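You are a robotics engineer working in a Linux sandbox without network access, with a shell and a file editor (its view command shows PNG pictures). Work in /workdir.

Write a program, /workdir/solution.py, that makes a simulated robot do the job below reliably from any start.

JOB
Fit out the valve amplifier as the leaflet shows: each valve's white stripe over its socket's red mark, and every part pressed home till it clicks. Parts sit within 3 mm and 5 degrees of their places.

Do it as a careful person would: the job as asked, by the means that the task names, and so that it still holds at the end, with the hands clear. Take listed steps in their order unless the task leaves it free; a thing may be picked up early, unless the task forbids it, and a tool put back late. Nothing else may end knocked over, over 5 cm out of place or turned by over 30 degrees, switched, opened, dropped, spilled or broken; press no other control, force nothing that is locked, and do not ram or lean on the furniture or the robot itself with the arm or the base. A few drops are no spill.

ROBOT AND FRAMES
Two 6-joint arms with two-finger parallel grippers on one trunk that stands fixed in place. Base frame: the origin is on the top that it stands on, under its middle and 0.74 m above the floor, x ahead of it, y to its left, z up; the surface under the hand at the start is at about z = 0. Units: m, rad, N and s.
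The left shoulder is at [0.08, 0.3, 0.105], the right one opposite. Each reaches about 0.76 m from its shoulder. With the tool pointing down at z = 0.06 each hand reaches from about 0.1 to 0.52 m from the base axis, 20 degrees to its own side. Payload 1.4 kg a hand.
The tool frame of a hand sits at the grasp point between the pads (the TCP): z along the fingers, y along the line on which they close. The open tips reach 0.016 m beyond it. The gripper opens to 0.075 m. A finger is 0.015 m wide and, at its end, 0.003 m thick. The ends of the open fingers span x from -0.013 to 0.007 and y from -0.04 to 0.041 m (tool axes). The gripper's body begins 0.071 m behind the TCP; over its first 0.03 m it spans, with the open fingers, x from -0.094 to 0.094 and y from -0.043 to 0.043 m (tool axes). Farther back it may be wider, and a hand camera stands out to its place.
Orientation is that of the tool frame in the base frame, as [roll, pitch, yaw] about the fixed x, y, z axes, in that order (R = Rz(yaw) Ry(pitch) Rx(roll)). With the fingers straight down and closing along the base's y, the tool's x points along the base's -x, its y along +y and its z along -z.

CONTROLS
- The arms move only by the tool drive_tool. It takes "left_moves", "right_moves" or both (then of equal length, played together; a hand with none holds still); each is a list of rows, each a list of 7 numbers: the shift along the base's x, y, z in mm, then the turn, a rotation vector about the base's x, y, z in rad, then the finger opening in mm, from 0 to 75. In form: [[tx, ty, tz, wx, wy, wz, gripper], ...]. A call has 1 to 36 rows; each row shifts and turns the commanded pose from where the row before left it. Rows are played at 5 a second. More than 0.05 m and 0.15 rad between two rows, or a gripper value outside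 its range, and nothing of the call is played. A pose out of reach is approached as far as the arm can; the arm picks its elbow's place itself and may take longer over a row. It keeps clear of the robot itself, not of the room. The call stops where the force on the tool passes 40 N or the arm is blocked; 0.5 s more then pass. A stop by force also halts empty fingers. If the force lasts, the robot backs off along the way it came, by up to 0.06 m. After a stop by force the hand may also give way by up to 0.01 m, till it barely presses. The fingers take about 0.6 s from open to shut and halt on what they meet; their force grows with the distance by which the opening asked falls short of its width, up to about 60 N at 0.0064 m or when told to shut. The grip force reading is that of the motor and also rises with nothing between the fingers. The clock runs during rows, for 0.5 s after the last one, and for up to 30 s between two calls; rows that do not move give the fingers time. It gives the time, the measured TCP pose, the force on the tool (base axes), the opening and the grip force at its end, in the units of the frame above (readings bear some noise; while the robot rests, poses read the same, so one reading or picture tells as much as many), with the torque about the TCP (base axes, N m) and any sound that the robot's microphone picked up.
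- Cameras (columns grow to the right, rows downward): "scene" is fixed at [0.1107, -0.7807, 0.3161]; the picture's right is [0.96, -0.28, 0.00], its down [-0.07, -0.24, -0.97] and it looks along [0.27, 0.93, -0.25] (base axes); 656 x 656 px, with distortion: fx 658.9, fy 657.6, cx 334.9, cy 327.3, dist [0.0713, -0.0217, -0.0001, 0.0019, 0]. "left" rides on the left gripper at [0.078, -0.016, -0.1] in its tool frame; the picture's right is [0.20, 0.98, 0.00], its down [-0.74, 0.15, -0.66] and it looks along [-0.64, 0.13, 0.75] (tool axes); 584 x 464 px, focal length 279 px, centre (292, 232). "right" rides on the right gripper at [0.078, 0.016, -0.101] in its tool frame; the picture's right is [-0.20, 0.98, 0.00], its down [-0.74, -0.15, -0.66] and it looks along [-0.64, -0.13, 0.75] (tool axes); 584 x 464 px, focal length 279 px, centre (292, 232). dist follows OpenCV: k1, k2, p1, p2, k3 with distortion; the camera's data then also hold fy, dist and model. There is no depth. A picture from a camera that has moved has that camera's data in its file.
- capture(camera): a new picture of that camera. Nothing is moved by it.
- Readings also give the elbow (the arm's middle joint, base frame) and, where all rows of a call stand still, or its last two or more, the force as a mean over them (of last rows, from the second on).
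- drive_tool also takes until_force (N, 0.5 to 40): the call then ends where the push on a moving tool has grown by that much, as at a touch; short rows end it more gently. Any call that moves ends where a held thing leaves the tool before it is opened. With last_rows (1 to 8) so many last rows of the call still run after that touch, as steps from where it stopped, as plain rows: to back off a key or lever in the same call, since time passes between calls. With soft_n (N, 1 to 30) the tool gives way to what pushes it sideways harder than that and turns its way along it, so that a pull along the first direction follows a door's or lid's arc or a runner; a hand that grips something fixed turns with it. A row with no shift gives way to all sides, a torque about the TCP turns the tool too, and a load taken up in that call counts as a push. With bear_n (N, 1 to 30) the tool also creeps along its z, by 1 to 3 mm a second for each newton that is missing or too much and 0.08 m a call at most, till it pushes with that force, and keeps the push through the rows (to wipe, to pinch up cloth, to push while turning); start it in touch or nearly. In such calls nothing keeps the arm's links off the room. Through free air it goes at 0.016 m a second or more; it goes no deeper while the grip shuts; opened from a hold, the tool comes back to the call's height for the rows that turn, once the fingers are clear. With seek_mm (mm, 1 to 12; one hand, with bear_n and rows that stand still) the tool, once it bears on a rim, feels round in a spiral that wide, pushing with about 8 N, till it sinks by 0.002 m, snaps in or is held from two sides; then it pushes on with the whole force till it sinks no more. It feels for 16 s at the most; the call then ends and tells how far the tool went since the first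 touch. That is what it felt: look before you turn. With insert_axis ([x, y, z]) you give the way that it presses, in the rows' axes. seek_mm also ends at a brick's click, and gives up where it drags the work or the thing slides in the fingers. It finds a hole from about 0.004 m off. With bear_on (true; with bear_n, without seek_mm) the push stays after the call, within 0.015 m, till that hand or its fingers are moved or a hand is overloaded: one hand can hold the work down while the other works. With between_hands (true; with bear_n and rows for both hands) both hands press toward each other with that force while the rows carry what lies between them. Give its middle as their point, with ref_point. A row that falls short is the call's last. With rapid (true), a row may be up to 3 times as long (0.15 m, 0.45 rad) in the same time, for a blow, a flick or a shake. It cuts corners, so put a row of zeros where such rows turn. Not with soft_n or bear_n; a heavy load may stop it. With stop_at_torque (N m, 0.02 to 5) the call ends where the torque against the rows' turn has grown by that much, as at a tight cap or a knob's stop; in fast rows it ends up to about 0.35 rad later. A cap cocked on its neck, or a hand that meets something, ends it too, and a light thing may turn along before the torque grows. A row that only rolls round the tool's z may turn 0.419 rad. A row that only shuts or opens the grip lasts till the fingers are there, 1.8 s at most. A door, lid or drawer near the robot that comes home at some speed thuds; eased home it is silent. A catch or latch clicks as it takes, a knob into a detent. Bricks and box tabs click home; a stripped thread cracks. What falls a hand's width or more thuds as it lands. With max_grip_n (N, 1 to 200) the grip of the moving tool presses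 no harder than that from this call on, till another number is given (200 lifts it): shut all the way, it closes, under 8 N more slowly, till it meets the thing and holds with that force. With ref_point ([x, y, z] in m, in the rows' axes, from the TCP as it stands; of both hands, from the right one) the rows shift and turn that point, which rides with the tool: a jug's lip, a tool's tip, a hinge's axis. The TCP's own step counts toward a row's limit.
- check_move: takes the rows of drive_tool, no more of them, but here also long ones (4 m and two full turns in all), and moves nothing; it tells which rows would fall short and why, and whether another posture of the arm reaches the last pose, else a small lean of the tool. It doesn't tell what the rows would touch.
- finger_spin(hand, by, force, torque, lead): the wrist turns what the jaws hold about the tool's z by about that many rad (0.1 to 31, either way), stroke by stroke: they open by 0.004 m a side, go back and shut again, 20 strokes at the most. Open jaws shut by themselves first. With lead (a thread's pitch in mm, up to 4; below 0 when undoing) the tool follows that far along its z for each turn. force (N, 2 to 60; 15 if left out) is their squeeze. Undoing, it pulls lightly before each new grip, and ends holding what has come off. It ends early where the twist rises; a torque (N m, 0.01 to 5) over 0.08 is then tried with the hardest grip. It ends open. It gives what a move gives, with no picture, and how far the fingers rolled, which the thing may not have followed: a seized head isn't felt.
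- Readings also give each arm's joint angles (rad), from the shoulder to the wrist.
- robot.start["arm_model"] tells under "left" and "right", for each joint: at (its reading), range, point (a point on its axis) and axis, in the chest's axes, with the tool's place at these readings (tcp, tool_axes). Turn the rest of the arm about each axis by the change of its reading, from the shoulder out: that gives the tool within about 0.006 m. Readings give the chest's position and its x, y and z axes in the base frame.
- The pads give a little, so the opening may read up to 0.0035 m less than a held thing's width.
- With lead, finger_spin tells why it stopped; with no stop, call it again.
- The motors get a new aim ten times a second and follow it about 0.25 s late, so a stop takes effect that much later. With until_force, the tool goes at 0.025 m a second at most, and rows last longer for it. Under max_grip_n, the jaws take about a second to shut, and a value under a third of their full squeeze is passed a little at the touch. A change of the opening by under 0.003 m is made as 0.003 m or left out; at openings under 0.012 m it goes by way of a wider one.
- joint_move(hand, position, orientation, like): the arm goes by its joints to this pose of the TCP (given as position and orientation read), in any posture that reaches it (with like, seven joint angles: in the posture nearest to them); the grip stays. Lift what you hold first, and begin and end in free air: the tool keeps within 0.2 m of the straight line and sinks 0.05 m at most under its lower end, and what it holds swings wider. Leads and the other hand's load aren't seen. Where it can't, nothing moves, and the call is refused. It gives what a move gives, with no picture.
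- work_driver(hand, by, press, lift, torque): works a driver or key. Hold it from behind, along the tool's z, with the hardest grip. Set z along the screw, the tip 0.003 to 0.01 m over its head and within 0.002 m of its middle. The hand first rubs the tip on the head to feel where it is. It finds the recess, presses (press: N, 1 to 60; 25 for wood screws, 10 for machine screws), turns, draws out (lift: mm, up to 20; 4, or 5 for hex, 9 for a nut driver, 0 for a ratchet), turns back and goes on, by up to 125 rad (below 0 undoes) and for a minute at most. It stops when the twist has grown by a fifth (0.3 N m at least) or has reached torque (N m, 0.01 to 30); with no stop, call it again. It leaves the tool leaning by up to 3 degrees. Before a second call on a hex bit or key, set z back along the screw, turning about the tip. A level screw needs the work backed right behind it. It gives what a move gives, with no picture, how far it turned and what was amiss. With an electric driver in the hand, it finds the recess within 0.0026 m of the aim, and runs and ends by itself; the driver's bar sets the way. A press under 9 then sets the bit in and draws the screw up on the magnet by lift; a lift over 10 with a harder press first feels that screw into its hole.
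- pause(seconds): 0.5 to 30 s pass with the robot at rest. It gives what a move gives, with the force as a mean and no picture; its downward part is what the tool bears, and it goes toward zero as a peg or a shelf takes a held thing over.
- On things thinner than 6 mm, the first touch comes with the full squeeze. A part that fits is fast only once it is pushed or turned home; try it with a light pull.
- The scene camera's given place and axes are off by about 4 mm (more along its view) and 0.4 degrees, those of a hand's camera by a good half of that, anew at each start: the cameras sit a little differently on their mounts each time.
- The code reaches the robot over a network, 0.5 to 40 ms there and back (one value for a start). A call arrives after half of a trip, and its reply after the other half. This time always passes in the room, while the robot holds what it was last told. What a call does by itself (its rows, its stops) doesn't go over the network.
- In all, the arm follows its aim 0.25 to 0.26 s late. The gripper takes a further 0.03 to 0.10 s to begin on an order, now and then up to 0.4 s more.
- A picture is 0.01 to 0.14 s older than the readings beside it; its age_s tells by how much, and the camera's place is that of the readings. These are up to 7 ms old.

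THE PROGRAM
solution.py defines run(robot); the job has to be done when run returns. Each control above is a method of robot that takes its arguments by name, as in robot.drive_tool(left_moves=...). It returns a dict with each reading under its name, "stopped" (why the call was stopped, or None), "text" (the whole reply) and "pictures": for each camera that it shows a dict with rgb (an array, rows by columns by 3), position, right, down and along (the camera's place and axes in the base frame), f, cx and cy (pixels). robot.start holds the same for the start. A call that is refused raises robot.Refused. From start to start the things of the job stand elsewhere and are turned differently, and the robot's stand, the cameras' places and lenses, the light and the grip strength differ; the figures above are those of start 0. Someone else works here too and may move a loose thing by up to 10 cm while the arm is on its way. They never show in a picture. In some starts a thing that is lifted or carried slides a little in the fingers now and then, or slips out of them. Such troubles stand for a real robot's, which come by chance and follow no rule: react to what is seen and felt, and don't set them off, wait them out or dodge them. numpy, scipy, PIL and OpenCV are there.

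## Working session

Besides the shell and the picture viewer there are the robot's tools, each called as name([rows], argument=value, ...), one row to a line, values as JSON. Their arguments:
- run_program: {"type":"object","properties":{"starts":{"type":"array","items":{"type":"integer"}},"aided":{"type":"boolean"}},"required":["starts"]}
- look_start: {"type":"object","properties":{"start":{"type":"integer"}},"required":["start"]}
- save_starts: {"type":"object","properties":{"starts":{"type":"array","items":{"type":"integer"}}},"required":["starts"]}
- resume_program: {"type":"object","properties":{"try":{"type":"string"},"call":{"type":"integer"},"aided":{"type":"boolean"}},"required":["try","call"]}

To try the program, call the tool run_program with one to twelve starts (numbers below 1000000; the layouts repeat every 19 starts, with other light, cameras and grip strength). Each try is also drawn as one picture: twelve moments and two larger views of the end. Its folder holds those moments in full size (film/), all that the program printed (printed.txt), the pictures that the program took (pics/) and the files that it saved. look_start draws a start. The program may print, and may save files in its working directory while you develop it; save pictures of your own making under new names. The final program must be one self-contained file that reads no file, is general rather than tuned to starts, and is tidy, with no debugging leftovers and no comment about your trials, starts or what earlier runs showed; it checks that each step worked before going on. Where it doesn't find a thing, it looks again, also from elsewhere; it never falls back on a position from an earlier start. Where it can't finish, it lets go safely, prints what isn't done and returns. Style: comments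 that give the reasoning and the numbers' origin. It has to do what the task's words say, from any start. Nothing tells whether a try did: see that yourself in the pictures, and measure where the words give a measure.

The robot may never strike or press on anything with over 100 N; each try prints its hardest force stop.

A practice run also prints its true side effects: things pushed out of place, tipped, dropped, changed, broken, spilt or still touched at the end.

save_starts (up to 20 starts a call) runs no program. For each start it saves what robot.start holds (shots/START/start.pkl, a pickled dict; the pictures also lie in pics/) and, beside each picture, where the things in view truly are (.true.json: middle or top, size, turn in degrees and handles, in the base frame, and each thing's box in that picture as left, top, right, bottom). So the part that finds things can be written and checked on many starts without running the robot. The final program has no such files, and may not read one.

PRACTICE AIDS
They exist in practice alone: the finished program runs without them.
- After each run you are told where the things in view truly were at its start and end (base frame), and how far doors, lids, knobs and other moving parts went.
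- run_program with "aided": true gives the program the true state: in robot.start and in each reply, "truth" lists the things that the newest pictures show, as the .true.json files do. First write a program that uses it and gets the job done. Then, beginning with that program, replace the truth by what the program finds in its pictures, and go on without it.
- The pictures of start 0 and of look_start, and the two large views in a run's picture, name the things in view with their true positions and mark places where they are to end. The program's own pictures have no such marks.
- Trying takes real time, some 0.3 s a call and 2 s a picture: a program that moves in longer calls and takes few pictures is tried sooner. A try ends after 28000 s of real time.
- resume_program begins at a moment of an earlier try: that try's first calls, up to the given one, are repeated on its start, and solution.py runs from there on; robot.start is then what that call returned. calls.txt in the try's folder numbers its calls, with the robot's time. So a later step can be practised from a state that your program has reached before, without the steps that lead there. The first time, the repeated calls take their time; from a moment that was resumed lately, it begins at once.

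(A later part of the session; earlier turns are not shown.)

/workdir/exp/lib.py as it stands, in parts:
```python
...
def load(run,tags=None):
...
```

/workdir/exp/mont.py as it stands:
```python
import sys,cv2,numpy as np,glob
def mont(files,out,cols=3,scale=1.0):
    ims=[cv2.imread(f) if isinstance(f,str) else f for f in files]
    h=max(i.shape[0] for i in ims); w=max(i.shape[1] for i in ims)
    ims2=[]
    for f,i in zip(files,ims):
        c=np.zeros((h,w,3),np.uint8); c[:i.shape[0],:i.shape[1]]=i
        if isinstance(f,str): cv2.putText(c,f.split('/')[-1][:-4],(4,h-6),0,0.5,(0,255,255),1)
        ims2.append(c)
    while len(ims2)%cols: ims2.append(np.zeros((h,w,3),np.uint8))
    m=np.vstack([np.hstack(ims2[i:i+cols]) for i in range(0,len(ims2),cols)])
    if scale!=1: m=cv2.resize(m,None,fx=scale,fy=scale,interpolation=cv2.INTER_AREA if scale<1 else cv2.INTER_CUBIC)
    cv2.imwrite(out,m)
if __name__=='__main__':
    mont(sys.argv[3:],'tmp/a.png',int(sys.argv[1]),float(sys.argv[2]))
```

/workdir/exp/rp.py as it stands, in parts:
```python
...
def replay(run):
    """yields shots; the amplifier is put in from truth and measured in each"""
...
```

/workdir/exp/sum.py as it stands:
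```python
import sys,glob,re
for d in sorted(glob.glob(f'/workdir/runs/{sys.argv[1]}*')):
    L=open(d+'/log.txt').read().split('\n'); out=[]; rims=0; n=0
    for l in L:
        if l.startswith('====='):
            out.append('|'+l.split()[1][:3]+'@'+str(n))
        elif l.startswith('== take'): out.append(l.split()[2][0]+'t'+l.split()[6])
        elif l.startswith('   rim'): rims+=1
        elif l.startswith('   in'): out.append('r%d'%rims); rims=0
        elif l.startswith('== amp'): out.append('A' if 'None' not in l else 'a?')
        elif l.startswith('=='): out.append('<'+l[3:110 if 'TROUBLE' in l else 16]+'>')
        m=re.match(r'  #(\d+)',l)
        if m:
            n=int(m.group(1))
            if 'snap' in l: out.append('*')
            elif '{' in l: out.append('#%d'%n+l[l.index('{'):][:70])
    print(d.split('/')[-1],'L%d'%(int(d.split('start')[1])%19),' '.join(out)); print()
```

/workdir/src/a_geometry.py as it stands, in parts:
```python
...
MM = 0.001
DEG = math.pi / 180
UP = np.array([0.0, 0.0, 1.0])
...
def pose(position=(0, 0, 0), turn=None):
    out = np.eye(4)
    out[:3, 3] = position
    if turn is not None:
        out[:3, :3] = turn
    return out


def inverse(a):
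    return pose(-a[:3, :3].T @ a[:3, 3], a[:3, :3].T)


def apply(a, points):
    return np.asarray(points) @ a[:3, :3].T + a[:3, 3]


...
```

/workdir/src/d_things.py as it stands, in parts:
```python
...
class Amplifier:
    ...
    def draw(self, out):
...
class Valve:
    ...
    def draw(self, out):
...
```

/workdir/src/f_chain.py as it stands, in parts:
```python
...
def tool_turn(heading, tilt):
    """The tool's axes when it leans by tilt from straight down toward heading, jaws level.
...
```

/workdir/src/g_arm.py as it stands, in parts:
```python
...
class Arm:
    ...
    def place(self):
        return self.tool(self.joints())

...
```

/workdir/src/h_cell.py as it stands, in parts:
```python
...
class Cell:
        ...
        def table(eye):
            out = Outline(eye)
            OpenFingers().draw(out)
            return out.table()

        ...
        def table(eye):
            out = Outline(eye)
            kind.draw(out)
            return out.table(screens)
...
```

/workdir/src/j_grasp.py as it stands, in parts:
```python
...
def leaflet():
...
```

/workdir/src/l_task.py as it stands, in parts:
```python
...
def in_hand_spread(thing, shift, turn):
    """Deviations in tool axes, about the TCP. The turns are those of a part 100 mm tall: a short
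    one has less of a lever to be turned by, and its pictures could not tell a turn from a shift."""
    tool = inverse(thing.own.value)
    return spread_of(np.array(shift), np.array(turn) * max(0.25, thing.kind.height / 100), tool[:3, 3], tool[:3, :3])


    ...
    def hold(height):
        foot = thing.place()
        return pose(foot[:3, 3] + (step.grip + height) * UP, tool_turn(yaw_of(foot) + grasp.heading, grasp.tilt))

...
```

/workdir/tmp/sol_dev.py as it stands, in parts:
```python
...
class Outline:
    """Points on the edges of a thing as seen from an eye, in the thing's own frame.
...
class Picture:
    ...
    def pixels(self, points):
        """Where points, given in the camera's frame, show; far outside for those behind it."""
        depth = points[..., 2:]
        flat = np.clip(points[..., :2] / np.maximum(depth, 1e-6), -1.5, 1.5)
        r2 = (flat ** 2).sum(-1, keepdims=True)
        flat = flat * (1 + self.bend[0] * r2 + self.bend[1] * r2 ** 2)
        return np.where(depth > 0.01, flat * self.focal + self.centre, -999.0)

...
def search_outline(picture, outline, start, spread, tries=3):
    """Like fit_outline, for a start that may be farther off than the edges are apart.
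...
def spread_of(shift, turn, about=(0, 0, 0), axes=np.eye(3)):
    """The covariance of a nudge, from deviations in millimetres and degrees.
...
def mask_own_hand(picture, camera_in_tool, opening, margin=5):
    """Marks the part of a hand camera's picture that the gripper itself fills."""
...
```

```bash
cd /workdir && python3 exp/sum.py 033; awk '/===== shield/{f=1} f{print}' runs/033_start130/log.txt | cut -c1-170 | grep -v "large val" | sed -n 1,62p
```

```text
033_start128 L14 A |fir@31 lt50 r1 * |sec@66 <twist -90.0> lt30 lt30 r0 * |sma@122 lt30 r0 * |shi@162 rt35 r0 * |fir@192 rt40 r0 * |sec@225 rt45 r1 * |bal@263 <relay spots 1> lt0 <TROUBLE ('the brass knob is not where it was',) ['run', 'fit_part', 'choose', 'relay', 'take', 'check']> |bal@297 <relay spots 1> lt0 rt0 r2 * |vol@375 rt-15 * r1 <cpu 183 326>

033_start129 L15 A |fir@37 lt35 r2 * |sec@74 lt30 r0 * |sma@107 lt25 r0 * |shi@142 rt40 r1 * |fir@179 rt50 r0 * |sec@213 rt50 r0 * |bal@250 lt0 r0 * |vol@281 lt-5 r0 * <cpu 137 328>

033_start130 L16 A |fir@27 lt40 r0 * |sec@62 lt40 r0 * |sma@91 lt25 r0 * |shi@124 rt45 #186{'stopped': 'stopped in row 5 (right hand): the arm was blocked; the c #217{'stopped': 'stopped in row 5 (right hand): the arm was blocked; the c #221{'stopped': 'stopped in row 5 (right hand): the arm was blocked; the c #225{'stopped': 'stopped in row 5 (right hand): the arm was blocked; the c <TROUBLE ('the shield can does not find its way in',) ['run', 'fit_part', 'run', 'enter']> <TROUBLE ('the right arm does not reach',) ['run', 'empty_hands', 'carry_to', 'put_down', 'settle', 'go', 'a> <TROUBLE ('the right arm does not reach',) ['run', 'empty_hands', 'carry_to', 'put_down', 'settle', 'go', 'a> <TROUBLE ('the right arm does not reach',) ['run', 'empty_hands', 'carry_to', 'put_down',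 'settle', 'go', 'a> <cpu 105 308>

033_start131 L17 A |fir@32 lt50 r0 * |sec@63 lt55 r0 * |sma@98 lt25 r0 * |shi@133 rt35 r0 * |fir@162 rt40 r1 * |sec@196 rt40 r2 * |bal@237 rt40 r14 * |vol@314 rt-10 r0 * <cpu 145 304>

033_start132 L18 A |fir@31 lt30 r0 * |sec@66 lt30 r0 * |sma@97 lt45 r1 * |shi@136 rt35 r0 * |fir@168 rt55 r0 * |sec@204 rt40 r1 * |bal@245 lt-15 r2 * |vol@282 rt0 r0 * <cpu 128 331>

033_start134 L1 A |fir@54 lt30 r0 * |sec@82 lt30 r0 * |sma@115 lt20 r0 * |shi@146 rt35 <TROUBLE ('the left arm has no free way',) ['run', 'fit_part', 'run', 'call_helper', 'travel']> r0 * |fir@177 rt55 r3 #220{'stopped': 'stopped in row 5 (right hand): the arm was blocked; the c * |sec@225 rt40 r0 * |bal@263 lt-10 r1 * |vol@300 rt0 <TROUBLE ('the left arm has no free way',) ['run', 'fit_part', 'run', 'call_helper', 'travel']> <no helper> r3 * <cpu 172 444>

===== shield can t=277
== take right cost 0.9 tilt 45 heading 0 put 90
  #125 l 5 [346.5  40.3 189.8] F [-0.6  1.3 -1.9] w36.0 
  #126 l 16 [263.1 402.8 270.3] F [ 0.5 -0.7  0.5] w36.0 
  #127 r 13 [ 300.9 -207.6  157.4] F [ 0.2  0.4 -0.3] w57.7 
  see #128 r shield ca 0.79 94  sur [-0.3 -1.7  2.8 -0.4  0.2 -0. ] [ 298.1 -219.5    4.6] y0.0 l0.1 | T [ 305. -215.    4.] -84.0 0
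  see #128 r guard 0.46 122  sur [ 3.2 -0.5 -1.  -0.2 -0.2 -0. ] [ 375.3 -212.8    3. ] y0.0 l0.2 | T [ 380. -207.    4.] -84.0 0
  see #128 r guard 0.51 125  sur [ 5.1 -0.5 -1.2 -0.1 -0.1 -0. ] [ 455.4 -204.7    2. ] y0.0 l0.0 | T [ 459. -198.    4.] -84.0 0
  #129 r 2 [ 299.5 -209.2  148.2] F [ 0.4 -0.5  0.1] w57.7 
  #130 r 7 [ 300.6 -208.4   88.8] F [ 0.4 -0.2  0.1] w57.7 
  see #131 r shield ca 0.45 77  sur [-0.9 -0.5 -0.9 -0.3  0.  -0. ] [ 297.2 -219.5    4.2] y-0.0 l0.1 | T [ 305. -215.    4.] -84.0 0
  #132 r 2 [ 299.3 -208.5   79.6] F [-0.4 -0.2  0.9] w57.7 
  #133 r 2 [ 299.3 -208.4   79.6] F [-0.1 -0.1  0.6] w35.8 
  #134 r 4 [ 297.5 -210.3  104.4] F [-0.7  1.7 -1.4] w35.3 
  see #135 r shield ca 0.46 67  sur [-0.1 -0.   3.4  0.1 -1.5  0.1] rel [ 107.2 -236.9  -14.2] y34.8 l0.8 T [ 105.3 -236.2  -36. ] y-43 l1
  #136 r 3 [ 295.6 -209.5  120.6] F [-1.7 -1.9 -3.9] w35.3 
  #137 r 13 [340.8  42.7 223.8] F [-0.7 -0.6 -1. ] w34.8 
  #138 l 24 [240.3 134.1 169.4] F [ 0.2  0.1 -0.5] w0.0 
  see #139 r amplifier 0.39 33 BAD sur [ 0.7  1.5 -0.1 -0.2 -0.  -0.2] [344.1  37.7  -0. ] y-34.8 l0.1 | T [348.  42.   0.] -34.0 0
  see #139 r small val 0.35 8 BAD sur [-0.8 -0.  -0.5  0.2 -0.3 -0. ] [341.9  34.3  62. ] y-34.4 l0.1 | T [346.  39.  48.] -34.0 1
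  see #139 r shield ca 0.34 43 BAD sur [-6.4 -0.6 -0.9 -0.3  7.4 -0. ] rel [  3.7  -1.1 103.2] y89.0 l0.3 T [ 3.9 -1.8 80. ] y15 l5
  see #140 l amplifier 0.72 277  sur [-1.9 -1.   0.5 -0.1  0.4  0.2] [344.   37.6  -0. ] y-34.8 l0.1 | T [348.  42.   0.] -34.0 0
  see #140 l small val 0.79 97  sur [ 1.9 -1.3  0.1 -1.7 -1.5  0. ] [341.9  33.9  62.3] y-34.3 l0.9 | T [346.  39.  48.] -34.0 1
  see #140 l shield ca 0.35 35 BAD sur [ 0.8  5.3 -3.6  1.6  4.8 -0. ] rel [  3.7  -1.1 103.3] y89.1 l0.3 T [ 3.9 -1.8 80. ] y15 l5
  #141 r 3 [340.4  45.7 204.9] F [1.4 0.6 0. ] w34.8 
  #142 r 2 [339.6  46.2 205.8] F [1.7 1.6 0.4] w34.8 
  #143 r 2 [339.8  46.1 205.8] F [ 1.   1.3 -0.1] w34.8 
  #144 r 2 [339.9  45.6 207. ] F [-0.2  0.3 -0.2] w34.8 
  #145 r 12 [339.3  47.2 147.5] F [2.5 2.7 2.1] w34.8 
  see #146 r amplifier 0.51 115  sur [1.  0.7 0.3 0.4 0.1 0.2] [344.   37.5  -0. ] y-34.7 l0.1 | T [348.  42.   0.] -34.0 0
  see #146 r small val 0.00 0 BAD sur [ 0. -0.  0.  0.  0.  0.] [341.9  33.9  62.3] y-34.3 l0.9 | T [346.  39.  48.] -34.0 1
  see #146 r shield ca 0.44 54  sur [-11.8   1.2   1.    1.1  10.8  -0. ] rel [ -2.4 -10.4  27.8] y90.1 l11.5 T [-1.1  2.1  4. ] y16 l4
  see #147 l amplifier 0.57 198  sur [-1.3  0.7  0.3  0.1  0.2 -0. ] [344.   37.6  -0. ] y-34.7 l0.1 | T [348.  42.   0.] -34.0 0
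  see #147 l small val 0.00 0 BAD sur [-0. -0. -0.  0. -0. -0.] [342.   33.9  62.3] y-34.3 l0.9 | T [346.  39.  48.] -34.0 1
  see #147 l shield ca 0.32 36 BAD sur [ 0.7  1.7 -0.9 -0.2  1.3 -0. ] rel [ -2.4 -10.5  27.8] y90.1 l11.5 T [-1.1  2.1  4. ] y16 l4
  #148 r 10 [336.4  42.6 144.2] F [-1.3 -1.5  3.7] w34.7 
  #149 r 6 [335.6  41.8 142.6] F [-0.8 -0.1  5.2] w34.7 
   rim [-2.4 -2.2 20.7] y90.5 l0.3 depth -4.7
  #150 r 10 [336.6  43.6 144.5] F [-2.   0.1  1.3] w34.7 
  #151 r 6 [335.2  43.2 142.9] F [ 0.3 -0.1  5.5] w34.7 
   rim [-2.2 -0.9 17.9] y90.5 l0.4 depth -1.9
  #152 r 10 [337.1  42.6 145. ] F [1.6 4.3 2.9] w34.7 
  #153 r 6 [336.5  42.  142.9] F [0.6 1.5 6.5] w34.7 
   rim [-1.9 -0.8 16.8] y90.7 l0.5 depth -0.8
  #154 r 4 [337.5  42.3 147.6] F [-0.8  0.3 -2.5] w34.7 
  see #155 r amplifier 0.41 73  sur [ 0.7  0.1 -0.9  0.4  0.   0.3] [344.   37.5  -0. ] y-34.7 l0.1 | T [348.  42.   0.] -34.0 0
  see #155 r shield ca 0.44 56  sur [-8.6 -0.3  1.5 -0.3  7.3 -0. ] rel [-1.9 -9.8 22.2] y90.5 l8.7 T [-1.4  0.7  3. ] y18 l2
  see #156 l amplifier 0.60 202  sur [-0.8  1.1  0.5  0.2  0.1  0.2] [344.   37.6  -0. ] y-34.7 l0.1 | T [348.  42.   0.] -34.0 0
  see #156 l small val 0.00 0 BAD sur [ 0.   0.1 -0.  -0.   0.  -0. ] [341.9  33.9  62.3] y-34.3 l0.9 | T [346.  39.  48.] -34.0 1
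  see #156 l shield ca 0.33 40 BAD sur [-1.2  0.9 -2.9  0.1  2.2 -0.1] rel [-1.9 -9.8 22.2] y90.4 l8.7 T [-1.4  0.7  3. ] y18 l2
  #157 r 10 [335.6  39.2 145.1] F [-1.4 -1.2  3.9] w34.7 
  #158 r 6 [334.9  38.8 143.2] F [-0.7  0.1  5.7] w34.7 
   rim [-1.  -2.9 17.5] y90.7 l0.6 depth -1.5
  #159 r 10 [336.   38.9 144.9] F [-2.7 -0.7  2.9] w34.7 
  #160 r 6 [335.   38.8 143. ] F [0.3 1.1 6.3] w34.7 
   rim [-0.8 -2.9 15.9] y90.6 l0.7 depth 0.1
  #161 r 10 [336.9  39.8 145.3] F [0.4 2.3 4.6] w34.7 
  #162 r 6 [335.4  39.9 143.2] F [-0.2 -0.2  4.8] w34.7 
   rim [-0.5 -2.2 15.7] y90.6 l0.9 depth 0.3
  #163 r 4 [337.4  40.6 146.1] F [-1.7 -1.  -0.4] w34.7 
  see #164 r amplifier 0.37 57 BAD sur [ 2.5  1.4 -0.5  0.2 -1.1 -1.1] [344.   37.5  -0. ] y-34.7 l0.1 | T [348.  42.   0.] -34.0 0
  see #164 r shield ca 0.47 59  sur [-6.2  0.2  2.5  0.1  5.1 -0. ] rel [-1.1 -6.  20. ] y90.5 l4.9 T [0.  0.4 1. ] y18 l1
```

```bash
cd /workdir && python3 exp/mont.py 2 0.65 runs/033_start130/ov_131.jpg runs/033_start130/ov_135.jpg runs/033_start130/ov_139.jpg runs/033_start130/ov_140.jpg; cat src/b_edges.py
```

```text
# ---------------------------------------------------------------- fitting shapes to pictures
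# The arms' readings are some millimetres and degrees off, but a hand's camera is rigid with its
# fingers. So whatever has to be exact is measured from that camera, by laying the known outline
# of a thing over the edges in the picture.

# What the inner side of an edge has more of than the outer side, as weights on red, green, blue.
ANY = np.zeros(3)
LIGHT = np.array([1, 1, 1]) / 3
DARK = -LIGHT
RED = np.array([1, -0.7, -0.3])
BLUE = np.array([-0.8, -0.2, 1])
YELLOW = np.array([0.6, 0.4, -1])
BRASS = np.array([0.6, 0.1, -1.2])


class Outline:
    """Points on the edges of a thing as seen from an eye, in the thing's own frame.

    Each has the normal of the plane through the eye and the edge, pointing to the outer side,
    the colour of the inner side and a weight. Shapes are given in millimetres.
    """

    def __init__(self, eye):
        self.eye, self.rows = np.asarray(eye) / MM, []

    def add(self, points, normals, colour, weight):
        n = len(points)
        self.rows.append(np.c_[points * MM, unit(normals), np.tile(colour, (n, 1)), np.full(n, weight)])

    def curve(self, points, tangents, outward, colour, weight):
        normals = np.cross(tangents, points - self.eye)
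        self.add(points, normals * np.sign((normals * outward).sum(-1))[:, None], colour, weight)

    def line(self, a, b, outward, colour=ANY, weight=1.0, pitch=3.0):
        a, b = np.array(a, float), np.array(b, float)
        n = max(2, int(length(b - a) / pitch))
        self.curve(a + np.outer((np.arange(n) + 0.5) / n, b - a), b - a, outward, colour, weight)

    def ring(self, centre, radius, colour=ANY, weight=1.0, half=None, pitch=2.0):
        """A level circle; half is "near" or "far" for a rim whose other half is another edge."""
        n = max(10, int(2 * math.pi * radius / pitch))
        angle = 2 * math.pi * (np.arange(n) + 0.5) / n
        out = np.c_[np.cos(angle), np.sin(angle), np.zeros(n)]
        if half:
            facing = out @ (self.eye - centre) > radius
            out = out[facing == (half == "near")]
        self.curve(centre + radius * out, np.cross(UP, out), out, colour, weight)

    def bore(self, low, high, radius, colour):
        """The outline of what is seen through an upright tube about the origin, from above."""
        for z, other, half in ((low, high, "far"), (high, low, "near")):
            self.ring(np.array([0.0, 0.0, z]), radius, colour, half=half)
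            rim = self.rows[-1][:, :3] / MM
            passes = self.eye + (rim - self.eye) * (other - self.eye[2]) / (z - self.eye[2])
            self.rows[-1] = self.rows[-1][length(passes[:, :2]) < radius]

    def flanks(self, centre, profile, colour=ANY, weight=1.0, pitch=2.0):
        """The two sides of a turned shape, whose profile is a list of (height, radius)."""
        eye = self.eye - [*centre, 0]
        for (z0, r0), (z1, r1) in zip(profile, profile[1:]):
            n = max(1, int(math.hypot(z1 - z0, r1 - r0) / pitch))
            share = (np.arange(n) + 0.5) / n
            z, r, slope = z0 + share * (z1 - z0), r0 + share * (r1 - r0), (r1 - r0) / (z1 - z0)
            cosine = (r - slope * (z - eye[2])) / max(math.hypot(eye[0], eye[1]), 1e-6)
            seen = np.abs(cosine) < 1
            z, r = z[seen], r[seen]
            for side in (-1, 1):
                angle = math.atan2(eye[1], eye[0]) + side * np.arccos(cosine[seen])
                c, s = np.cos(angle), np.sin(angle)
                self.add(np.c_[centre[0] + r * c, centre[1] + r * s, z],
                         np.c_[c, s, np.full(len(z), -slope)], colour, weight)

    def table(self, solids=()):
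        """Rows of point, normal, colour and weight, less those behind the solids."""
        rows = np.vstack(self.rows)
        return rows[~hidden(solids, self.eye * MM, rows[:, :3])]


class Picture:
    def __init__(self, data):
        self.rgb = data["rgb"].astype(np.float32)
        self.smooth = cv2.GaussianBlur(self.rgb, (0, 0), 0.7)
        self.height, self.width = self.rgb.shape[:2]
        self.focal = np.array([data["f"], data.get("fy", data["f"])])
        self.centre = np.array([data["cx"], data["cy"]]) - 0.5
        self.bend = np.asarray(data.get("dist", [0, 0]))[:2]
        axes = Rotation.from_matrix(np.array([data["right"], data["down"], data["along"]]).T)
        self.read = pose(data["position"], axes.as_matrix())
        self.open = np.ones((self.height, self.width), np.uint8)

    def pixels(self, points):
        """Where points, given in the camera's frame, show; far outside for those behind it."""
        depth = points[..., 2:]
        flat = np.clip(points[..., :2] / np.maximum(depth, 1e-6), -1.5, 1.5)
        r2 = (flat ** 2).sum(-1, keepdims=True)
        flat = flat * (1 + self.bend[0] * r2 + self.bend[1] * r2 ** 2)
        return np.where(depth > 0.01, flat * self.focal + self.centre, -999.0)

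    def rays(self, pixels):
        flat = bent = (np.asarray(pixels, float) - self.centre) / self.focal
        for _ in range(4):
            r2 = (flat ** 2).sum(-1, keepdims=True)
            flat = bent / (1 + self.bend[0] * r2 + self.bend[1] * r2 ** 2)
        return np.concatenate([flat, np.ones_like(flat[..., :1])], -1)

    def shows(self, pixels, border=4):
        x, y = np.rint(pixels[..., 0]).astype(int), np.rint(pixels[..., 1]).astype(int)
        inside = (x >= border) & (y >= border) & (x < self.width - border) & (y < self.height - border)
        return inside & (self.open[np.clip(y, 0, self.height - 1), np.clip(x, 0, self.width - 1)] > 0)

    def sample(self, pixels, image=None):
        image = self.smooth if image is None else image
        count = pixels[..., 0].size
        grid = np.zeros((-(-count // 256) * 256 + 256, 2), np.float32)
        grid[:count] = pixels.reshape(-1, 2)
        out = cv2.remap(image, grid.reshape(-1, 256, 2), None, cv2.INTER_LINEAR,
                        borderMode=cv2.BORDER_REPLICATE)
        return out.reshape(len(grid), -1)[:count].reshape(pixels.shape[:-1] + image.shape[2:])


class EdgeSearch:
    """The edges that a picture shows across an outline, within reach pixels of each of its points."""

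    STEP = 0.5

    def __init__(self, picture, table, place, reach):
        pixels = picture.pixels(apply(place, table[:, :3]))
        seen = picture.shows(pixels)
        table, self.pixels = table[seen], pixels[seen]
        self.picture, self.points, self.weight = picture, table[:, :3], table[:, 9]
        self.normals = unit((table[:, 3:6] @ place[:3, :3].T)[:, :2])
        count = int(reach / self.STEP) + 3
        self.offsets = self.STEP * np.arange(-count, count + 1)
        across = self.pixels[:, None] + self.offsets[:, None] * self.normals[:, None]
        along = (self.normals[:, ::-1] * [0.8, -0.8])[:, None]
        colours = sum(picture.sample(across + k * along) for k in (-1, 0, 1)) / 3
        fall = colours[:, :-2] - colours[:, 2:]
        keyed = (fall * table[:, None, 6:9]).sum(-1)
        free = ~table[:, 6:9].any(1)
        keyed[free] = length(fall[free]) / math.sqrt(3)
        self.offsets = self.offsets[1:-1]
        left, mid, right = keyed[:, :-2], keyed[:, 1:-1], keyed[:, 2:]
        peak = (mid > left) & (mid >= right) & picture.shows(across[:, 2:-2], 1)
        # Contrast counts against the brightness there, so that shade does not matter; it levels
        # off, so that one glaring edge does not outvote the right one.
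        contrast = np.maximum(mid / (colours[:, 2:-2].mean(-1) + 40) - 0.012, 0) * peak
        strength = contrast ** 2 / (contrast ** 2 + 0.04 ** 2) * (1 + np.minimum(contrast, 0.3))
        exact = self.offsets[1:-1] + self.STEP * (right - left) / np.maximum(2 * (2 * mid - left - right), 1e-6)
        best = np.argsort(-strength, axis=1)[:, :2 + int(reach / 2)]
        self.strength = np.take_along_axis(strength, best, 1)
        self.found = np.take_along_axis(np.clip(exact, -99, 99), best, 1)

    def shift(self, place):
        return ((self.picture.pixels(apply(place, self.points)) - self.pixels) * self.normals).sum(1)

    def pull(self, shift, blur):
        """For each point, how far off its likeliest edges lie, and how far to trust that (0 to 1)."""
        gap = self.found - shift[:, None]
        votes = self.strength * np.exp(-0.5 * (gap / blur) ** 2)
        total = votes.sum(1)
        return (votes * gap).sum(1) / np.maximum(total, 1e-9), total / (total + 0.15)

    def slopes(self, place):
        """How each point's shift grows with a nudge of the thing."""
        p = apply(place, self.points)
        flat = self.normals * self.picture.focal / p[:, 2:]
        push = np.c_[flat, -(flat * p[:, :2]).sum(1) / p[:, 2]] @ place[:3, :3]
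        return np.c_[push, np.cross(self.points, push)]

    def score(self, shift, blur):
        votes = self.strength * np.exp(-0.5 * ((self.found - shift[..., None]) / blur) ** 2)
        return np.minimum(votes.max(-1), 1) @ self.weight


class Fit:
    """A thing's pose in a camera's frame and what the edges alone tell of a nudge of it.

    found is the weight of the outline that lies on edges, share its part of all that is in view.
    """

    def __init__(self, place, information=None, drive=None, found=0.0, expected=1.0):
        self.place, self.information, self.drive = place, information, drive
        self.found, self.expected, self.share = found, expected, found / expected
        # True fits have shares of 0.5 to 0.9; an outline laid on other things has up to 0.35.
        self.good = self.share >= 0.4 and found >= 12


# The edges' errors are not independent, so each is counted as if it were this many pixels off.
EDGE_NOISE = 1.0


def fit_outline(picture, outline, start, spread, prior=None, blurs=(3.0, 1.5, 0.8, 0.6)):
    """Moves a thing from start till its outline lies on the picture's edges.

    outline(eye) gives the table of edges. The prior pose (start, if none) with its covariance
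    holds what the picture leaves open.
    """
    place, prior = start, start if prior is None else prior
    stiffness = np.linalg.inv(spread)
    for blur in blurs:
        search = EdgeSearch(picture, outline(inverse(place)[:3, 3]), place, 2.5 * blur + 1)
        if len(search.points) < 8:
            return Fit(start)
        for _ in range(5):
            gap, trust = search.pull(search.shift(place), blur)
            slopes = search.slopes(place)
            weight = search.weight * trust / max(EDGE_NOISE, blur) ** 2
            information, drive = slopes.T @ (weight[:, None] * slopes), slopes.T @ (weight * gap)
            step = np.linalg.solve(information + stiffness, drive + stiffness @ step_between(place, prior))
            place = place @ nudge(step)
    return Fit(place, information, drive - information @ step,
               search.score(search.shift(place), 0.8), search.weight.sum())


def search_outline(picture, outline, start, spread, tries=3):
    """Like fit_outline, for a start that may be farther off than the edges are apart.

    Poses are drawn from the prior, scored against the edges, and the best few are fitted.
    """
    table = outline(inverse(start)[:3, 3])
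    table = table[::1 + len(table) // 250]
    probe = EdgeSearch(picture, table, start, 1)
    if len(probe.points) < 8:
        return Fit(start)
    root = np.linalg.cholesky(spread)
    reach = float(np.clip(2.5 * np.median(length(probe.slopes(start) @ root)), 4, 30))
    search = EdgeSearch(picture, table, start, reach)
    slopes = search.slopes(start) @ root
    draws = np.random.default_rng(0).normal(size=(1500, 6))
    draws[0] = 0
    shifts = draws @ slopes.T
    scores = search.score(shifts, max(1.2, reach / 12)) / search.weight.sum() - 0.002 * (draws ** 2).sum(1)
    fits = []
    for _ in range(tries):
        best = int(np.argmax(scores))
        fits.append(fit_outline(picture, outline, start @ nudge(root @ draws[best]), spread, start,
                                (2.0, 1.2, 0.8, 0.6)))
        scores[np.abs(shifts - shifts[best]).mean(1) < max(1.5, reach / 10)] = -1
    return max(fits, key=lambda fit: fit.found * fit.share)


def spread_of(shift, turn, about=(0, 0, 0), axes=np.eye(3)):
    """The covariance of a nudge, from deviations in millimetres and degrees.

    Each is one number, or three for the given axes; the turns are about the given point.
    """
    carry = np.block([[axes, np.cross(np.eye(3), about) @ axes], [np.zeros((3, 3)), axes]])
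    return carry @ np.diag(np.r_[np.ones(3) * shift * MM, np.ones(3) * turn * DEG] ** 2) @ carry.T
```

View /workdir/tmp/a.png

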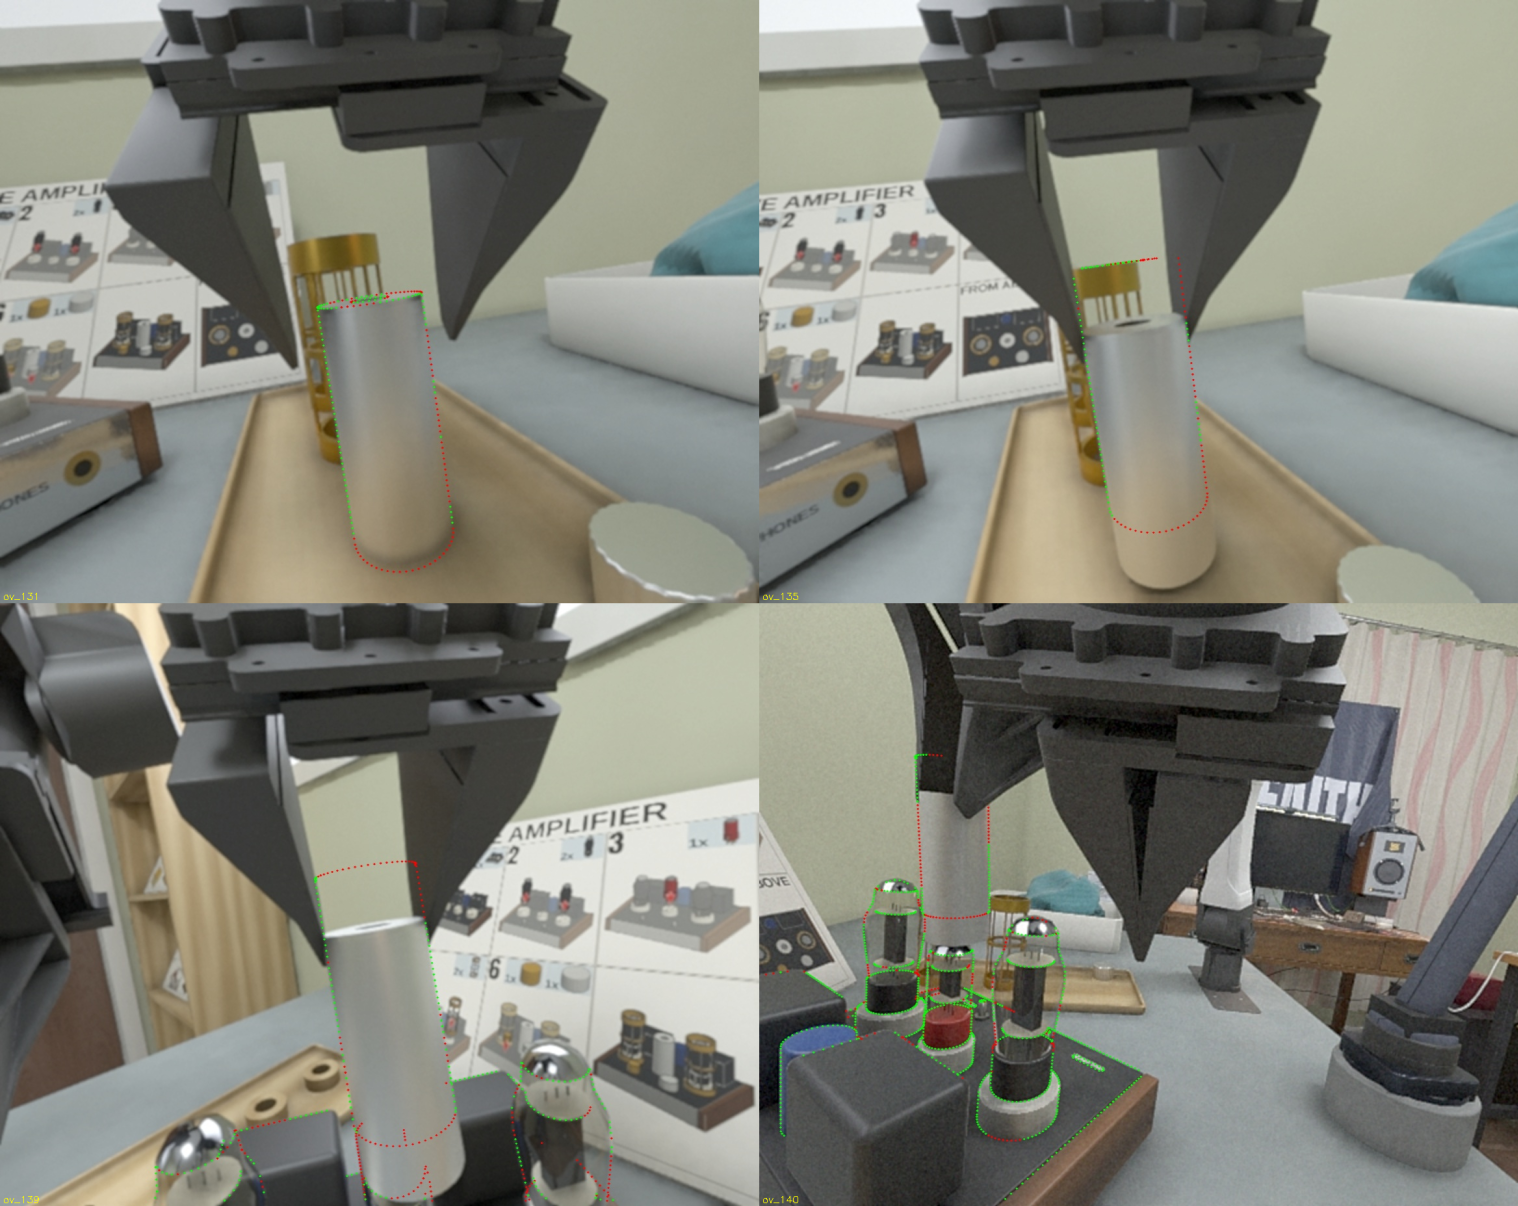

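```bash
cd /workdir && tail -22 runs/033_start130/log.txt | cut -c1-190; awk '/===== balance/{f=1} /===== volume/{f=0} f{print}' runs/033_start131/log.txt | cut -c1-150 | grep -E "brass|rim|take| in " | head -40
```

```text
   rim [-0.2  1.1 14.9] y89.2 l1.2 depth 1.1
== TROUBLE ('the shield can does not find its way in',) ['run', 'fit_part', 'run', 'enter']
  #227 r 4 [335.   36.4 155.1] F [-0.4  1.6 -1.1] w34.7 
  #228 l 24 [263.8 402.5 268.2] F [2.2 0.3 2.7] w0.0 
  #229 r 8 [334.3  31.6 223.7] F [-0.1  0.7 -1.9] w34.7 
  #230 r 13 [ 290.7 -214.2  149.6] F [-0.9  2.1 -2.7] w34.7 
  #231 r 5 [ 290.6 -213.8  109.5] F [ 0.2 -1.9  0.4] w34.7 
  see #232 r shield ca 0.40 51  sur [-0.5  0.2  0.8  0.1 -0.6 -0. ] rel [ 108.2 -238.3  -12.6] y33.8 l0.9 T [ 107.8 -238.1  -30. ] y-38 l3
== TROUBLE ('the right arm does not reach',) ['run', 'empty_hands', 'carry_to', 'put_down', 'settle', 'go', 'aims_for']
  #233 r 3 [ 290.9 -216.8  126.3] F [-0.8 -0.9 -0.9] w34.7 
  #234 r 3 [ 291.1 -216.5  142.1] F [ 0.6 -0.9 -4.1] w34.7 
  #235 r 5 [ 293.1 -211.   132.2] F [-0.3  0.4  0.5] w34.7 
  #236 r 3 [ 292.2 -212.8  112. ] F [-0.6  0.1  1.6] w34.7 
  see #237 r shield ca 0.41 52  sur [-0.2  0.1  0.3  0.1 -0.5  0. ] rel [ 108.9 -236.2  -10.2] y34.3 l0.3 T [ 108.4 -235.3  -27. ] y-38 l3
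== TROUBLE ('the right arm does not reach',) ['run', 'empty_hands', 'carry_to', 'put_down', 'settle', 'go', 'aims_for']
  #238 r 3 [ 291.9 -212.9  130. ] F [ 1.   0.2 -0.8] w34.7 
  #239 r 3 [ 291.9 -213.   148.1] F [ 0.5  1.3 -0.7] w34.7 
  #240 r 5 [ 292.8 -209.4  133.3] F [ 0.1 -0.8  0.3] w34.7 
  #241 r 3 [ 292.3 -210.   112.2] F [-0.8  0.1  0.7] w34.7 
  see #242 r shield ca 0.42 53  sur [-0.2  0.1  0.3 -0.  -0.4  0. ] rel [ 108.2 -234.1   -9.7] y34.5 l0.3 T [ 107.2 -233.7  -27. ] y-37 l4
== TROUBLE ('the right arm does not reach',) ['run', 'empty_hands', 'carry_to', 'put_down', 'settle', 'go', 'aims_for']
== cpu 105 308
== take right cost 2.7 tilt 40 heading 70 put 120
  see #241 r brass kno 0.84 53  sur [-0.9 -2.1  5.1  0.1  0.5 -0. ] [250.2 262.3   2.3] y-0.0 l0.1 | T [249. 259.   4.] -90.0 0
  see #244 r brass kno 0.76 48  sur [ 0.  -0.4  2.  -0.1 -0.4 -0. ] [249.9 261.8   2.9] y0.0 l0.1 | T [249. 259.   4.] -90.0 0
  see #249 r brass kno 0.85 53  sur [0.5 0.1 2.2 1.1 0.1 0.1] rel [-77.1 326.3 -25.4] y2.7 l0.2 T [-75.5 325.3 -25. ] y-88 l1
  see #253 r brass kno 0.60 37  sur [-0.   0.2  0.3  0.   0.   0. ] rel [-0.5  1.  39.4] y50.4 l0.7 T [ 1.  -1.3 40. ] y-41 l1
  see #254 l brass kno 0.53 14  sur [-0.7 -0.4  0.6 -0.1  0.   0. ] rel [-0.2  0.4 39.7] y50.4 l0.7 T [ 1.  -1.3 40. ] y-41 l1
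  see #257 r brass kno 0.64 40  sur [ 0.8  1.2 -0.7 -0.5  0.4  0. ] rel [-0.3  0.4 18.1] y50.3 l0.4 T [ 1.  -2.3 18. ] y-41 l1
  see #258 l brass kno 0.44 12  sur [-1.7 -1.6  1.   0.   0.   0. ] rel [ 0.3 -1.2 18.7] y50.3 l0.4 T [ 0.  -2.3 18. ] y-41 l1
   rim [ 0.7 -1.3 11.1] y50.5 l0.4 depth 0.9
   rim [ 1.8 -0.7 11.7] y50.4 l0.6 depth 0.3
   rim [ 1.  -1.4 11.2] y50.3 l0.5 depth 0.8
  see #266 r brass kno 0.64 40  sur [ 1.1  1.9 -1.4 -0.6  0.3  0. ] rel [-0.7  0.9 14.3] y50.3 l0.3 T [-0.  -1.3 15. ] y-41 l1
  see #267 l brass kno 0.35 10 BAD sur [-0.1  0.3  0.9 -0.1  0.1  0. ] rel [-0.6  0.8 14.3] y50.3 l0.3 T [-0.  -1.3 15. ] y-41 l1
   rim [-1.7 -1.4  9.9] y50.4 l0.4 depth 2.1
   rim [-0.6 -1.2 11.1] y50.5 l0.3 depth 0.9
   rim [-0.4 -1.2 11.2] y50.6 l0.2 depth 0.8
  see #277 r brass kno 0.70 44  sur [ 1.   1.6 -1.7  1.2 -0.3  0. ] rel [-1.5  0.3 12.4] y50.3 l0.9 T [-1.  -2.3 13. ] y-40 l4
  see #278 l brass kno 0.50 13  sur [-0.9 -1.6  1.  -0.3  0.2  0. ] rel [-0.9 -1.2 13. ] y50.3 l0.8 T [ 0.  -2.3 13. ] y-40 l4
   rim [ 1.2 -1.8 11.1] y50.3 l0.5 depth 0.9
   rim [ 1.4 -2.9 10.8] y50.3 l0.8 depth 1.2
   rim [ 1.7 -0.6 11.4] y50.2 l0.6 depth 0.6
  see #288 r brass kno 0.66 41  sur [ 1.1  2.2 -1.4  0.9 -0.2  0. ] rel [-1.3  1.2 14.1] y50.3 l0.3 T [-0.  -1.3 14. ] y-40 l3
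  see #289 l brass kno 0.41 11 BAD sur [-0.8 -1.7  1.5 -0.1  0.1  0. ] rel [-1.3  1.2 14.1] y50.3 l0.3 T [-0.  -1.3 14. ] y-40 l3
   rim [-2.1 -1.2 10.2] y50.2 l0.5 depth 1.8
   rim [-1.  -0.4 11. ] y50.6 l0.5 depth 1.0
   rim [ 0.9 -0.2 11.8] y50.1 l0.7 depth 0.2
  see #299 r brass kno 0.68 42  sur [ 0.7  1.3 -1.3  0.8 -0.3  0. ] rel [-1.7  1.2 15. ] y50.2 l0.5 T [-1.  -1.3 15. ] y-40 l2
  see #300 l brass kno 0.47 12  sur [-0.6 -1.2  1.3 -0.2  0.2  0. ] rel [-1.2 -0.  15.7] y50.2 l0.4 T [-1.  -1.3 15. ] y-40 l2
   rim [-0.3 -1.9 10.7] y50.5 l0.7 depth 1.3
   rim [ 0.8 -1.3 11.1] y50.5 l0.6 depth 0.9
   in [ 0.5 -1.1 -0.1] y50.5 l1.3 depth 12.1
```

```bash
cd /workdir/exp && cat lib.py | head -12; cat > replay.py <<'E'
"""python3 replay.py RUN : feeds the recorded replies to the current source; dumps the in-hand measurements"""
import sys,pickle,json,os
from lib import *
import lib
run_=sys.argv[1]; d=f'/workdir/runs/{run_}/'
pics=pickle.load(open(d+'log.pkl','rb')); moves=pickle.load(open(d+'moves.pkl','rb'))
n=int(run_.split('start')[1])%19
start=dict(pickle.load(open(f'/workdir/shots/{n}/start.pkl','rb')))
if os.path.exists(d+'start.pkl'): start=pickle.load(open(d+'start.pkl','rb'))
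else:
  for side in ('left','right'):
    j=json.load(open(d+f'pics/000_{side}.json')); start['pictures'][side]={**start['pictures'][side],**{k:v for k,v in j.items() if k in start['pictures'][side] and k!='rgb'}}
print([k for k in start])
E
python3 replay.py 033_start130; ls ../runs/033_start130 | grep -v ov_; cat ../runs/033_start130/pics/000_left.json | cut -c1-400
```

```text
import glob,sys,pickle
sys.path.insert(0,'/workdir/exp')
from mont import mont
for _f in sorted(glob.glob('/workdir/src/[a-z]_*.py')):
    exec(compile(open(_f).read(),_f,'exec'))
np.set_printoptions(precision=3,suppress=True,linewidth=200)
def overlay(picture,items,S=2,crop=None,flip=False,gamma=0.7):
    im=cv2.resize(((picture.rgb[...,::-1]/255)**gamma*255).astype(np.uint8),None,fx=S,fy=S,interpolation=cv2.INTER_CUBIC)
    allp=[]
    for table,place in items:
        s=EdgeSearch(picture,table,place,3)
        if not len(s.points): continue
['stopped', 'text', 'time', 'left_position', 'left_orientation', 'left_wrist_force', 'left_moment', 'left_gripper_width', 'left_finger_force', 'left_joint angles', 'left_elbow', 'right_position', 'right_orientation', 'right_wrist_force', 'right_moment', 'right_gripper_width', 'right_finger_force', 'right_joint angles', 'right_elbow', 'chest position', 'chest axes', 'pictures', 'arm_model']
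calls.txt
film
film.png
log.pkl
log.txt
moves.pkl
pics
printed.txt
solution.py
{"position": [0.3209, 0.2808, 0.2127], "right": [-0.2022, 0.9793, 0.0009], "down": [0.7557, 0.1554, 0.6362], "along": [0.6229, 0.1294, -0.7715], "f": 279.1, "cx": 292.0, "cy": 232.0, "age_s": 0.069}
```

```bash
cd /workdir/exp && rm replay.py && cat > holdset.py <<'E'
from lib import *
import re
steps={s.name:s for s in leaflet()}
cases=[]
for f in sorted(glob.glob('/workdir/runs/03[03]*/log.txt')+glob.glob('/workdir/runs/029*/log.txt')):
    try: P={n:(c,r,l) for n,c,r,l in pickle.load(open(f[:-3]+'pkl','rb'))}
    except Exception: continue
    for l in open(f):
        m=re.match(r'===== (.*) t=',l)
        if m: step=steps[m[1]]
        m=re.match(r'== take (\w+) cost \S+ tilt (\S+) heading (\S+)',l)
        if m: side,tilt,heading,k=m[1],float(m[2]),float(m[3]),0
        m=re.match(r'\s+see #(\d+) ([lr]) .*? (\d\.\d\d) .* rel \[(.*?)\] .* T \[(.*?)\]',l)
        if m and m[2]==side[0]:
            k+=1
            if k>3: continue
            c,r,last=P[int(m[1])]
            tool=pose(last[side+'_position'],Rotation.from_euler('xyz',last[side+'_orientation']).as_matrix())
            cases.append(dict(run=f.split('/')[-2],n=int(m[1]),k=k,step=step.name,tilt=tilt,heading=heading,share=float(m[3]),drop=float(m[4].split()[2])-float(m[5].split()[2]),data=r['pictures'][c],tool=tool,opening=last[side+'_gripper_width']))
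print(len(cases)); pickle.dump(cases,open('/workdir/tmp/hold.pkl','wb'))
for c in cases:
    if abs(c['drop'])>4: print(c['run'],c['n'],c['step'],c['drop'])
E
python3 holdset.py; cat > holdtest.py <<'E'
from lib import *
steps={s.name:s for s in leaflet()}
cases=pickle.load(open('/workdir/tmp/hold.pkl','rb'))
out=[]
for c in cases[int(sys.argv[1])::2]:
    step=steps[c['step']]; kind=step.kind
    p=Picture(c['data']); mount=inverse(c['tool'])@p.read
    own=inverse(pose(step.grip*UP,tool_turn(c['heading']*DEG,c['tilt']*DEG)))
    mask_own_hand(p,mount,c['opening'])
    if isinstance(kind,Drum):
        rims = [[(kind.widest + 2) * math.cos(a), (kind.widest + 2) * math.sin(a), z] for a in np.arange(0, 360, 15) * DEG for z in (-2, kind.height + 2)]
        cv2.fillConvexPoly(p.open, cv2.convexHull(np.rint(p.pixels(apply(inverse(mount) @ own, MM * np.array(rims)))).astype(np.int32)), 1)
    def outline(eye):
        o=Outline(eye); kind.draw(o); return o.table(kind.cores)
    class T: pass
    t=T(); t.kind=kind; t.own=T(); t.own.value=own
    seen=inverse(mount)@own
    spread=in_hand_spread(t,(2.2,1.5,2.2),(2.5,6,1.5))+spread_of(3,0,axes=np.diag([0,0,1]))
    res=[]
    for d in np.arange(-28,29,7):
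        f=search_outline(p,outline,seen@pose(-d*MM*UP),spread)
        res.append((f.share,f.found,-(inverse(seen)@f.place@pose(step.grip*UP))[2,3]*1e3+step.grip*1e3))
    out.append(({k:v for k,v in c.items() if k not in('data','tool')},np.array(res)))
pickle.dump(out,open('/workdir/tmp/holdres%s.pkl'%sys.argv[1],'wb'))
E
time (OMP_NUM_THREADS=1 python3 holdtest.py 0 & OMP_NUM_THREADS=1 python3 holdtest.py 1; wait)
```

```text
425
033_start130 135 shield can 21.8
033_start130 139 shield can 23.200000000000003
033_start130 146 shield can 23.8
real	2m22.710s
user	4m31.710s
sys	0m1.195s
```

```bash
cd /workdir/exp && cat > holdana.py <<'E'
import pickle,numpy as np,collections
np.set_printoptions(precision=2,suppress=True,linewidth=200)
R=pickle.load(open('/workdir/tmp/holdres0.pkl','rb'))+pickle.load(open('/workdir/tmp/holdres1.pkl','rb'))
by=collections.defaultdict(list)
for c,r in R:
    near=np.abs(r[:,2]-c['drop'])<(6 if 'knob' not in c['step'] else 4)
    true=r[near,0].max(initial=0); false=r[~near,0].max(initial=0)
    by[c['step'].replace('first ','').replace('second ','')].append((true-false,true,false,c['run'],c['n'],c['k'],c['tilt'],r[~near][np.argmax(r[~near,0]),2] if (~near).any() else 0,c['share']))
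for k,v in by.items():
    v.sort(); a=np.array([x[:3] for x in v])
    print(k,len(v),'true',np.quantile(a[:,1],[0,.1,.5]),'false',np.quantile(a[:,2],[.5,.9,1]),'margin',np.quantile(a[:,0],[0,.1,.5]))
    for x in v[:4]: print('    %.2f %.2f %.2f %s #%d k%d tilt %d at %.0f (run %.2f)'%x)
for c,r in R:
    if c['drop']>10: print(c['n'],r[:,0],r[:,2])
E
python3 holdana.py
```

```text
large valve 109 true [0.   0.56 0.69] false [0.36 0.46 0.85] margin [-0.69  0.19  0.34]
    -0.69 0.00 0.69 030_start119 #63 k3 tilt 30 at -6 (run 0.67)
    -0.65 0.00 0.65 030_start119 #55 k2 tilt 30 at -5 (run 0.64)
    -0.65 0.00 0.65 030_start119 #94 k2 tilt 30 at -7 (run 0.65)
    -0.49 0.34 0.84 030_start119 #51 k1 tilt 30 at -5 (run 0.82)
small valve 54 true [0.   0.18 0.66] false [0.33 0.81 0.89] margin [-0.89 -0.48  0.35]
    -0.89 0.00 0.89 029_start115 #134 k3 tilt 15 at -9 (run 0.88)
    -0.87 0.00 0.87 030_start115 #127 k3 tilt 20 at -6 (run 0.87)
    -0.84 0.00 0.84 030_start115 #123 k2 tilt 20 at -6 (run 0.83)
    -0.83 0.00 0.83 029_start123 #145 k2 tilt 25 at -5 (run 0.83)
shield can 56 true [0.47 0.61 0.72] false [0.59 0.71 0.82] margin [-0.21  0.03  0.13]
    -0.21 0.47 0.67 033_start130 #146 k3 tilt 45 at 17 (run 0.44)
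    -0.02 0.78 0.80 029_start121 #157 k2 tilt 45 at -8 (run 0.80)
    -0.01 0.59 0.60 030_start126 #168 k2 tilt 50 at -29 (run 0.60)
    0.01 0.65 0.64 029_start121 #153 k1 tilt 45 at -5 (run 0.65)
guard 105 true [0.   0.36 0.49] false [0.2  0.23 0.71] margin [-0.71  0.17  0.32]
    -0.71 0.00 0.71 029_start115 #266 k2 tilt 45 at -6 (run 0.70)
    -0.60 0.00 0.60 030_start115 #355 k1 tilt 45 at -3 (run 0.60)
    -0.58 0.00 0.58 029_start115 #262 k1 tilt 45 at -6 (run 0.59)
    -0.41 0.00 0.41 029_start115 #273 k3 tilt 45 at -6 (run 0.52)
balance knob 52 true [0.   0.   0.76] false [0.42 0.74 0.85] margin [-0.85 -0.73  0.37]
    -0.85 0.00 0.85 030_start118 #298 k2 tilt -5 at 4 (run 0.85)
    -0.82 0.00 0.82 030_start118 #303 k3 tilt -5 at 3 (run 0.83)
    -0.79 0.00 0.79 030_start118 #293 k1 tilt -5 at 3 (run 0.79)
    -0.77 0.00 0.77 033_start129 #266 k2 tilt 0 at -8 (run 0.80)
volume knob 49 true [0.  0.  0.7] false [0.41 0.68 0.77] margin [-0.77 -0.52  0.28]
    -0.77 0.00 0.77 030_start119 #346 k3 tilt 0 at -6 (run 0.73)
    -0.70 0.00 0.70 033_start129 #293 k1 tilt -5 at -8 (run 0.70)
    -0.68 0.00 0.68 033_start132 #298 k1 tilt 0 at 5 (run 0.66)
    -0.64 0.00 0.64 033_start129 #300 k3 tilt -5 at 5 (run 0.63)
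135 [0.34 0.35 0.35 0.41 0.43 0.37 0.52 0.52 0.34] [-24.16 -16.76 -13.32  -2.69  -3.54   6.98  17.67  17.69  22.98]
146 [0.45 0.48 0.5  0.51 0.45 0.49 0.67 0.67 0.47] [-22.08 -17.13 -11.14  -5.79   1.62  16.71  17.31  17.31  19.54]
139 [0.41 0.36 0.37 0.37 0.36 0.37 0.68 0.68 0.6 ] [-28.95 -15.23  -7.27  -1.88   2.93  14.8   17.7   17.7   19.4 ]
```

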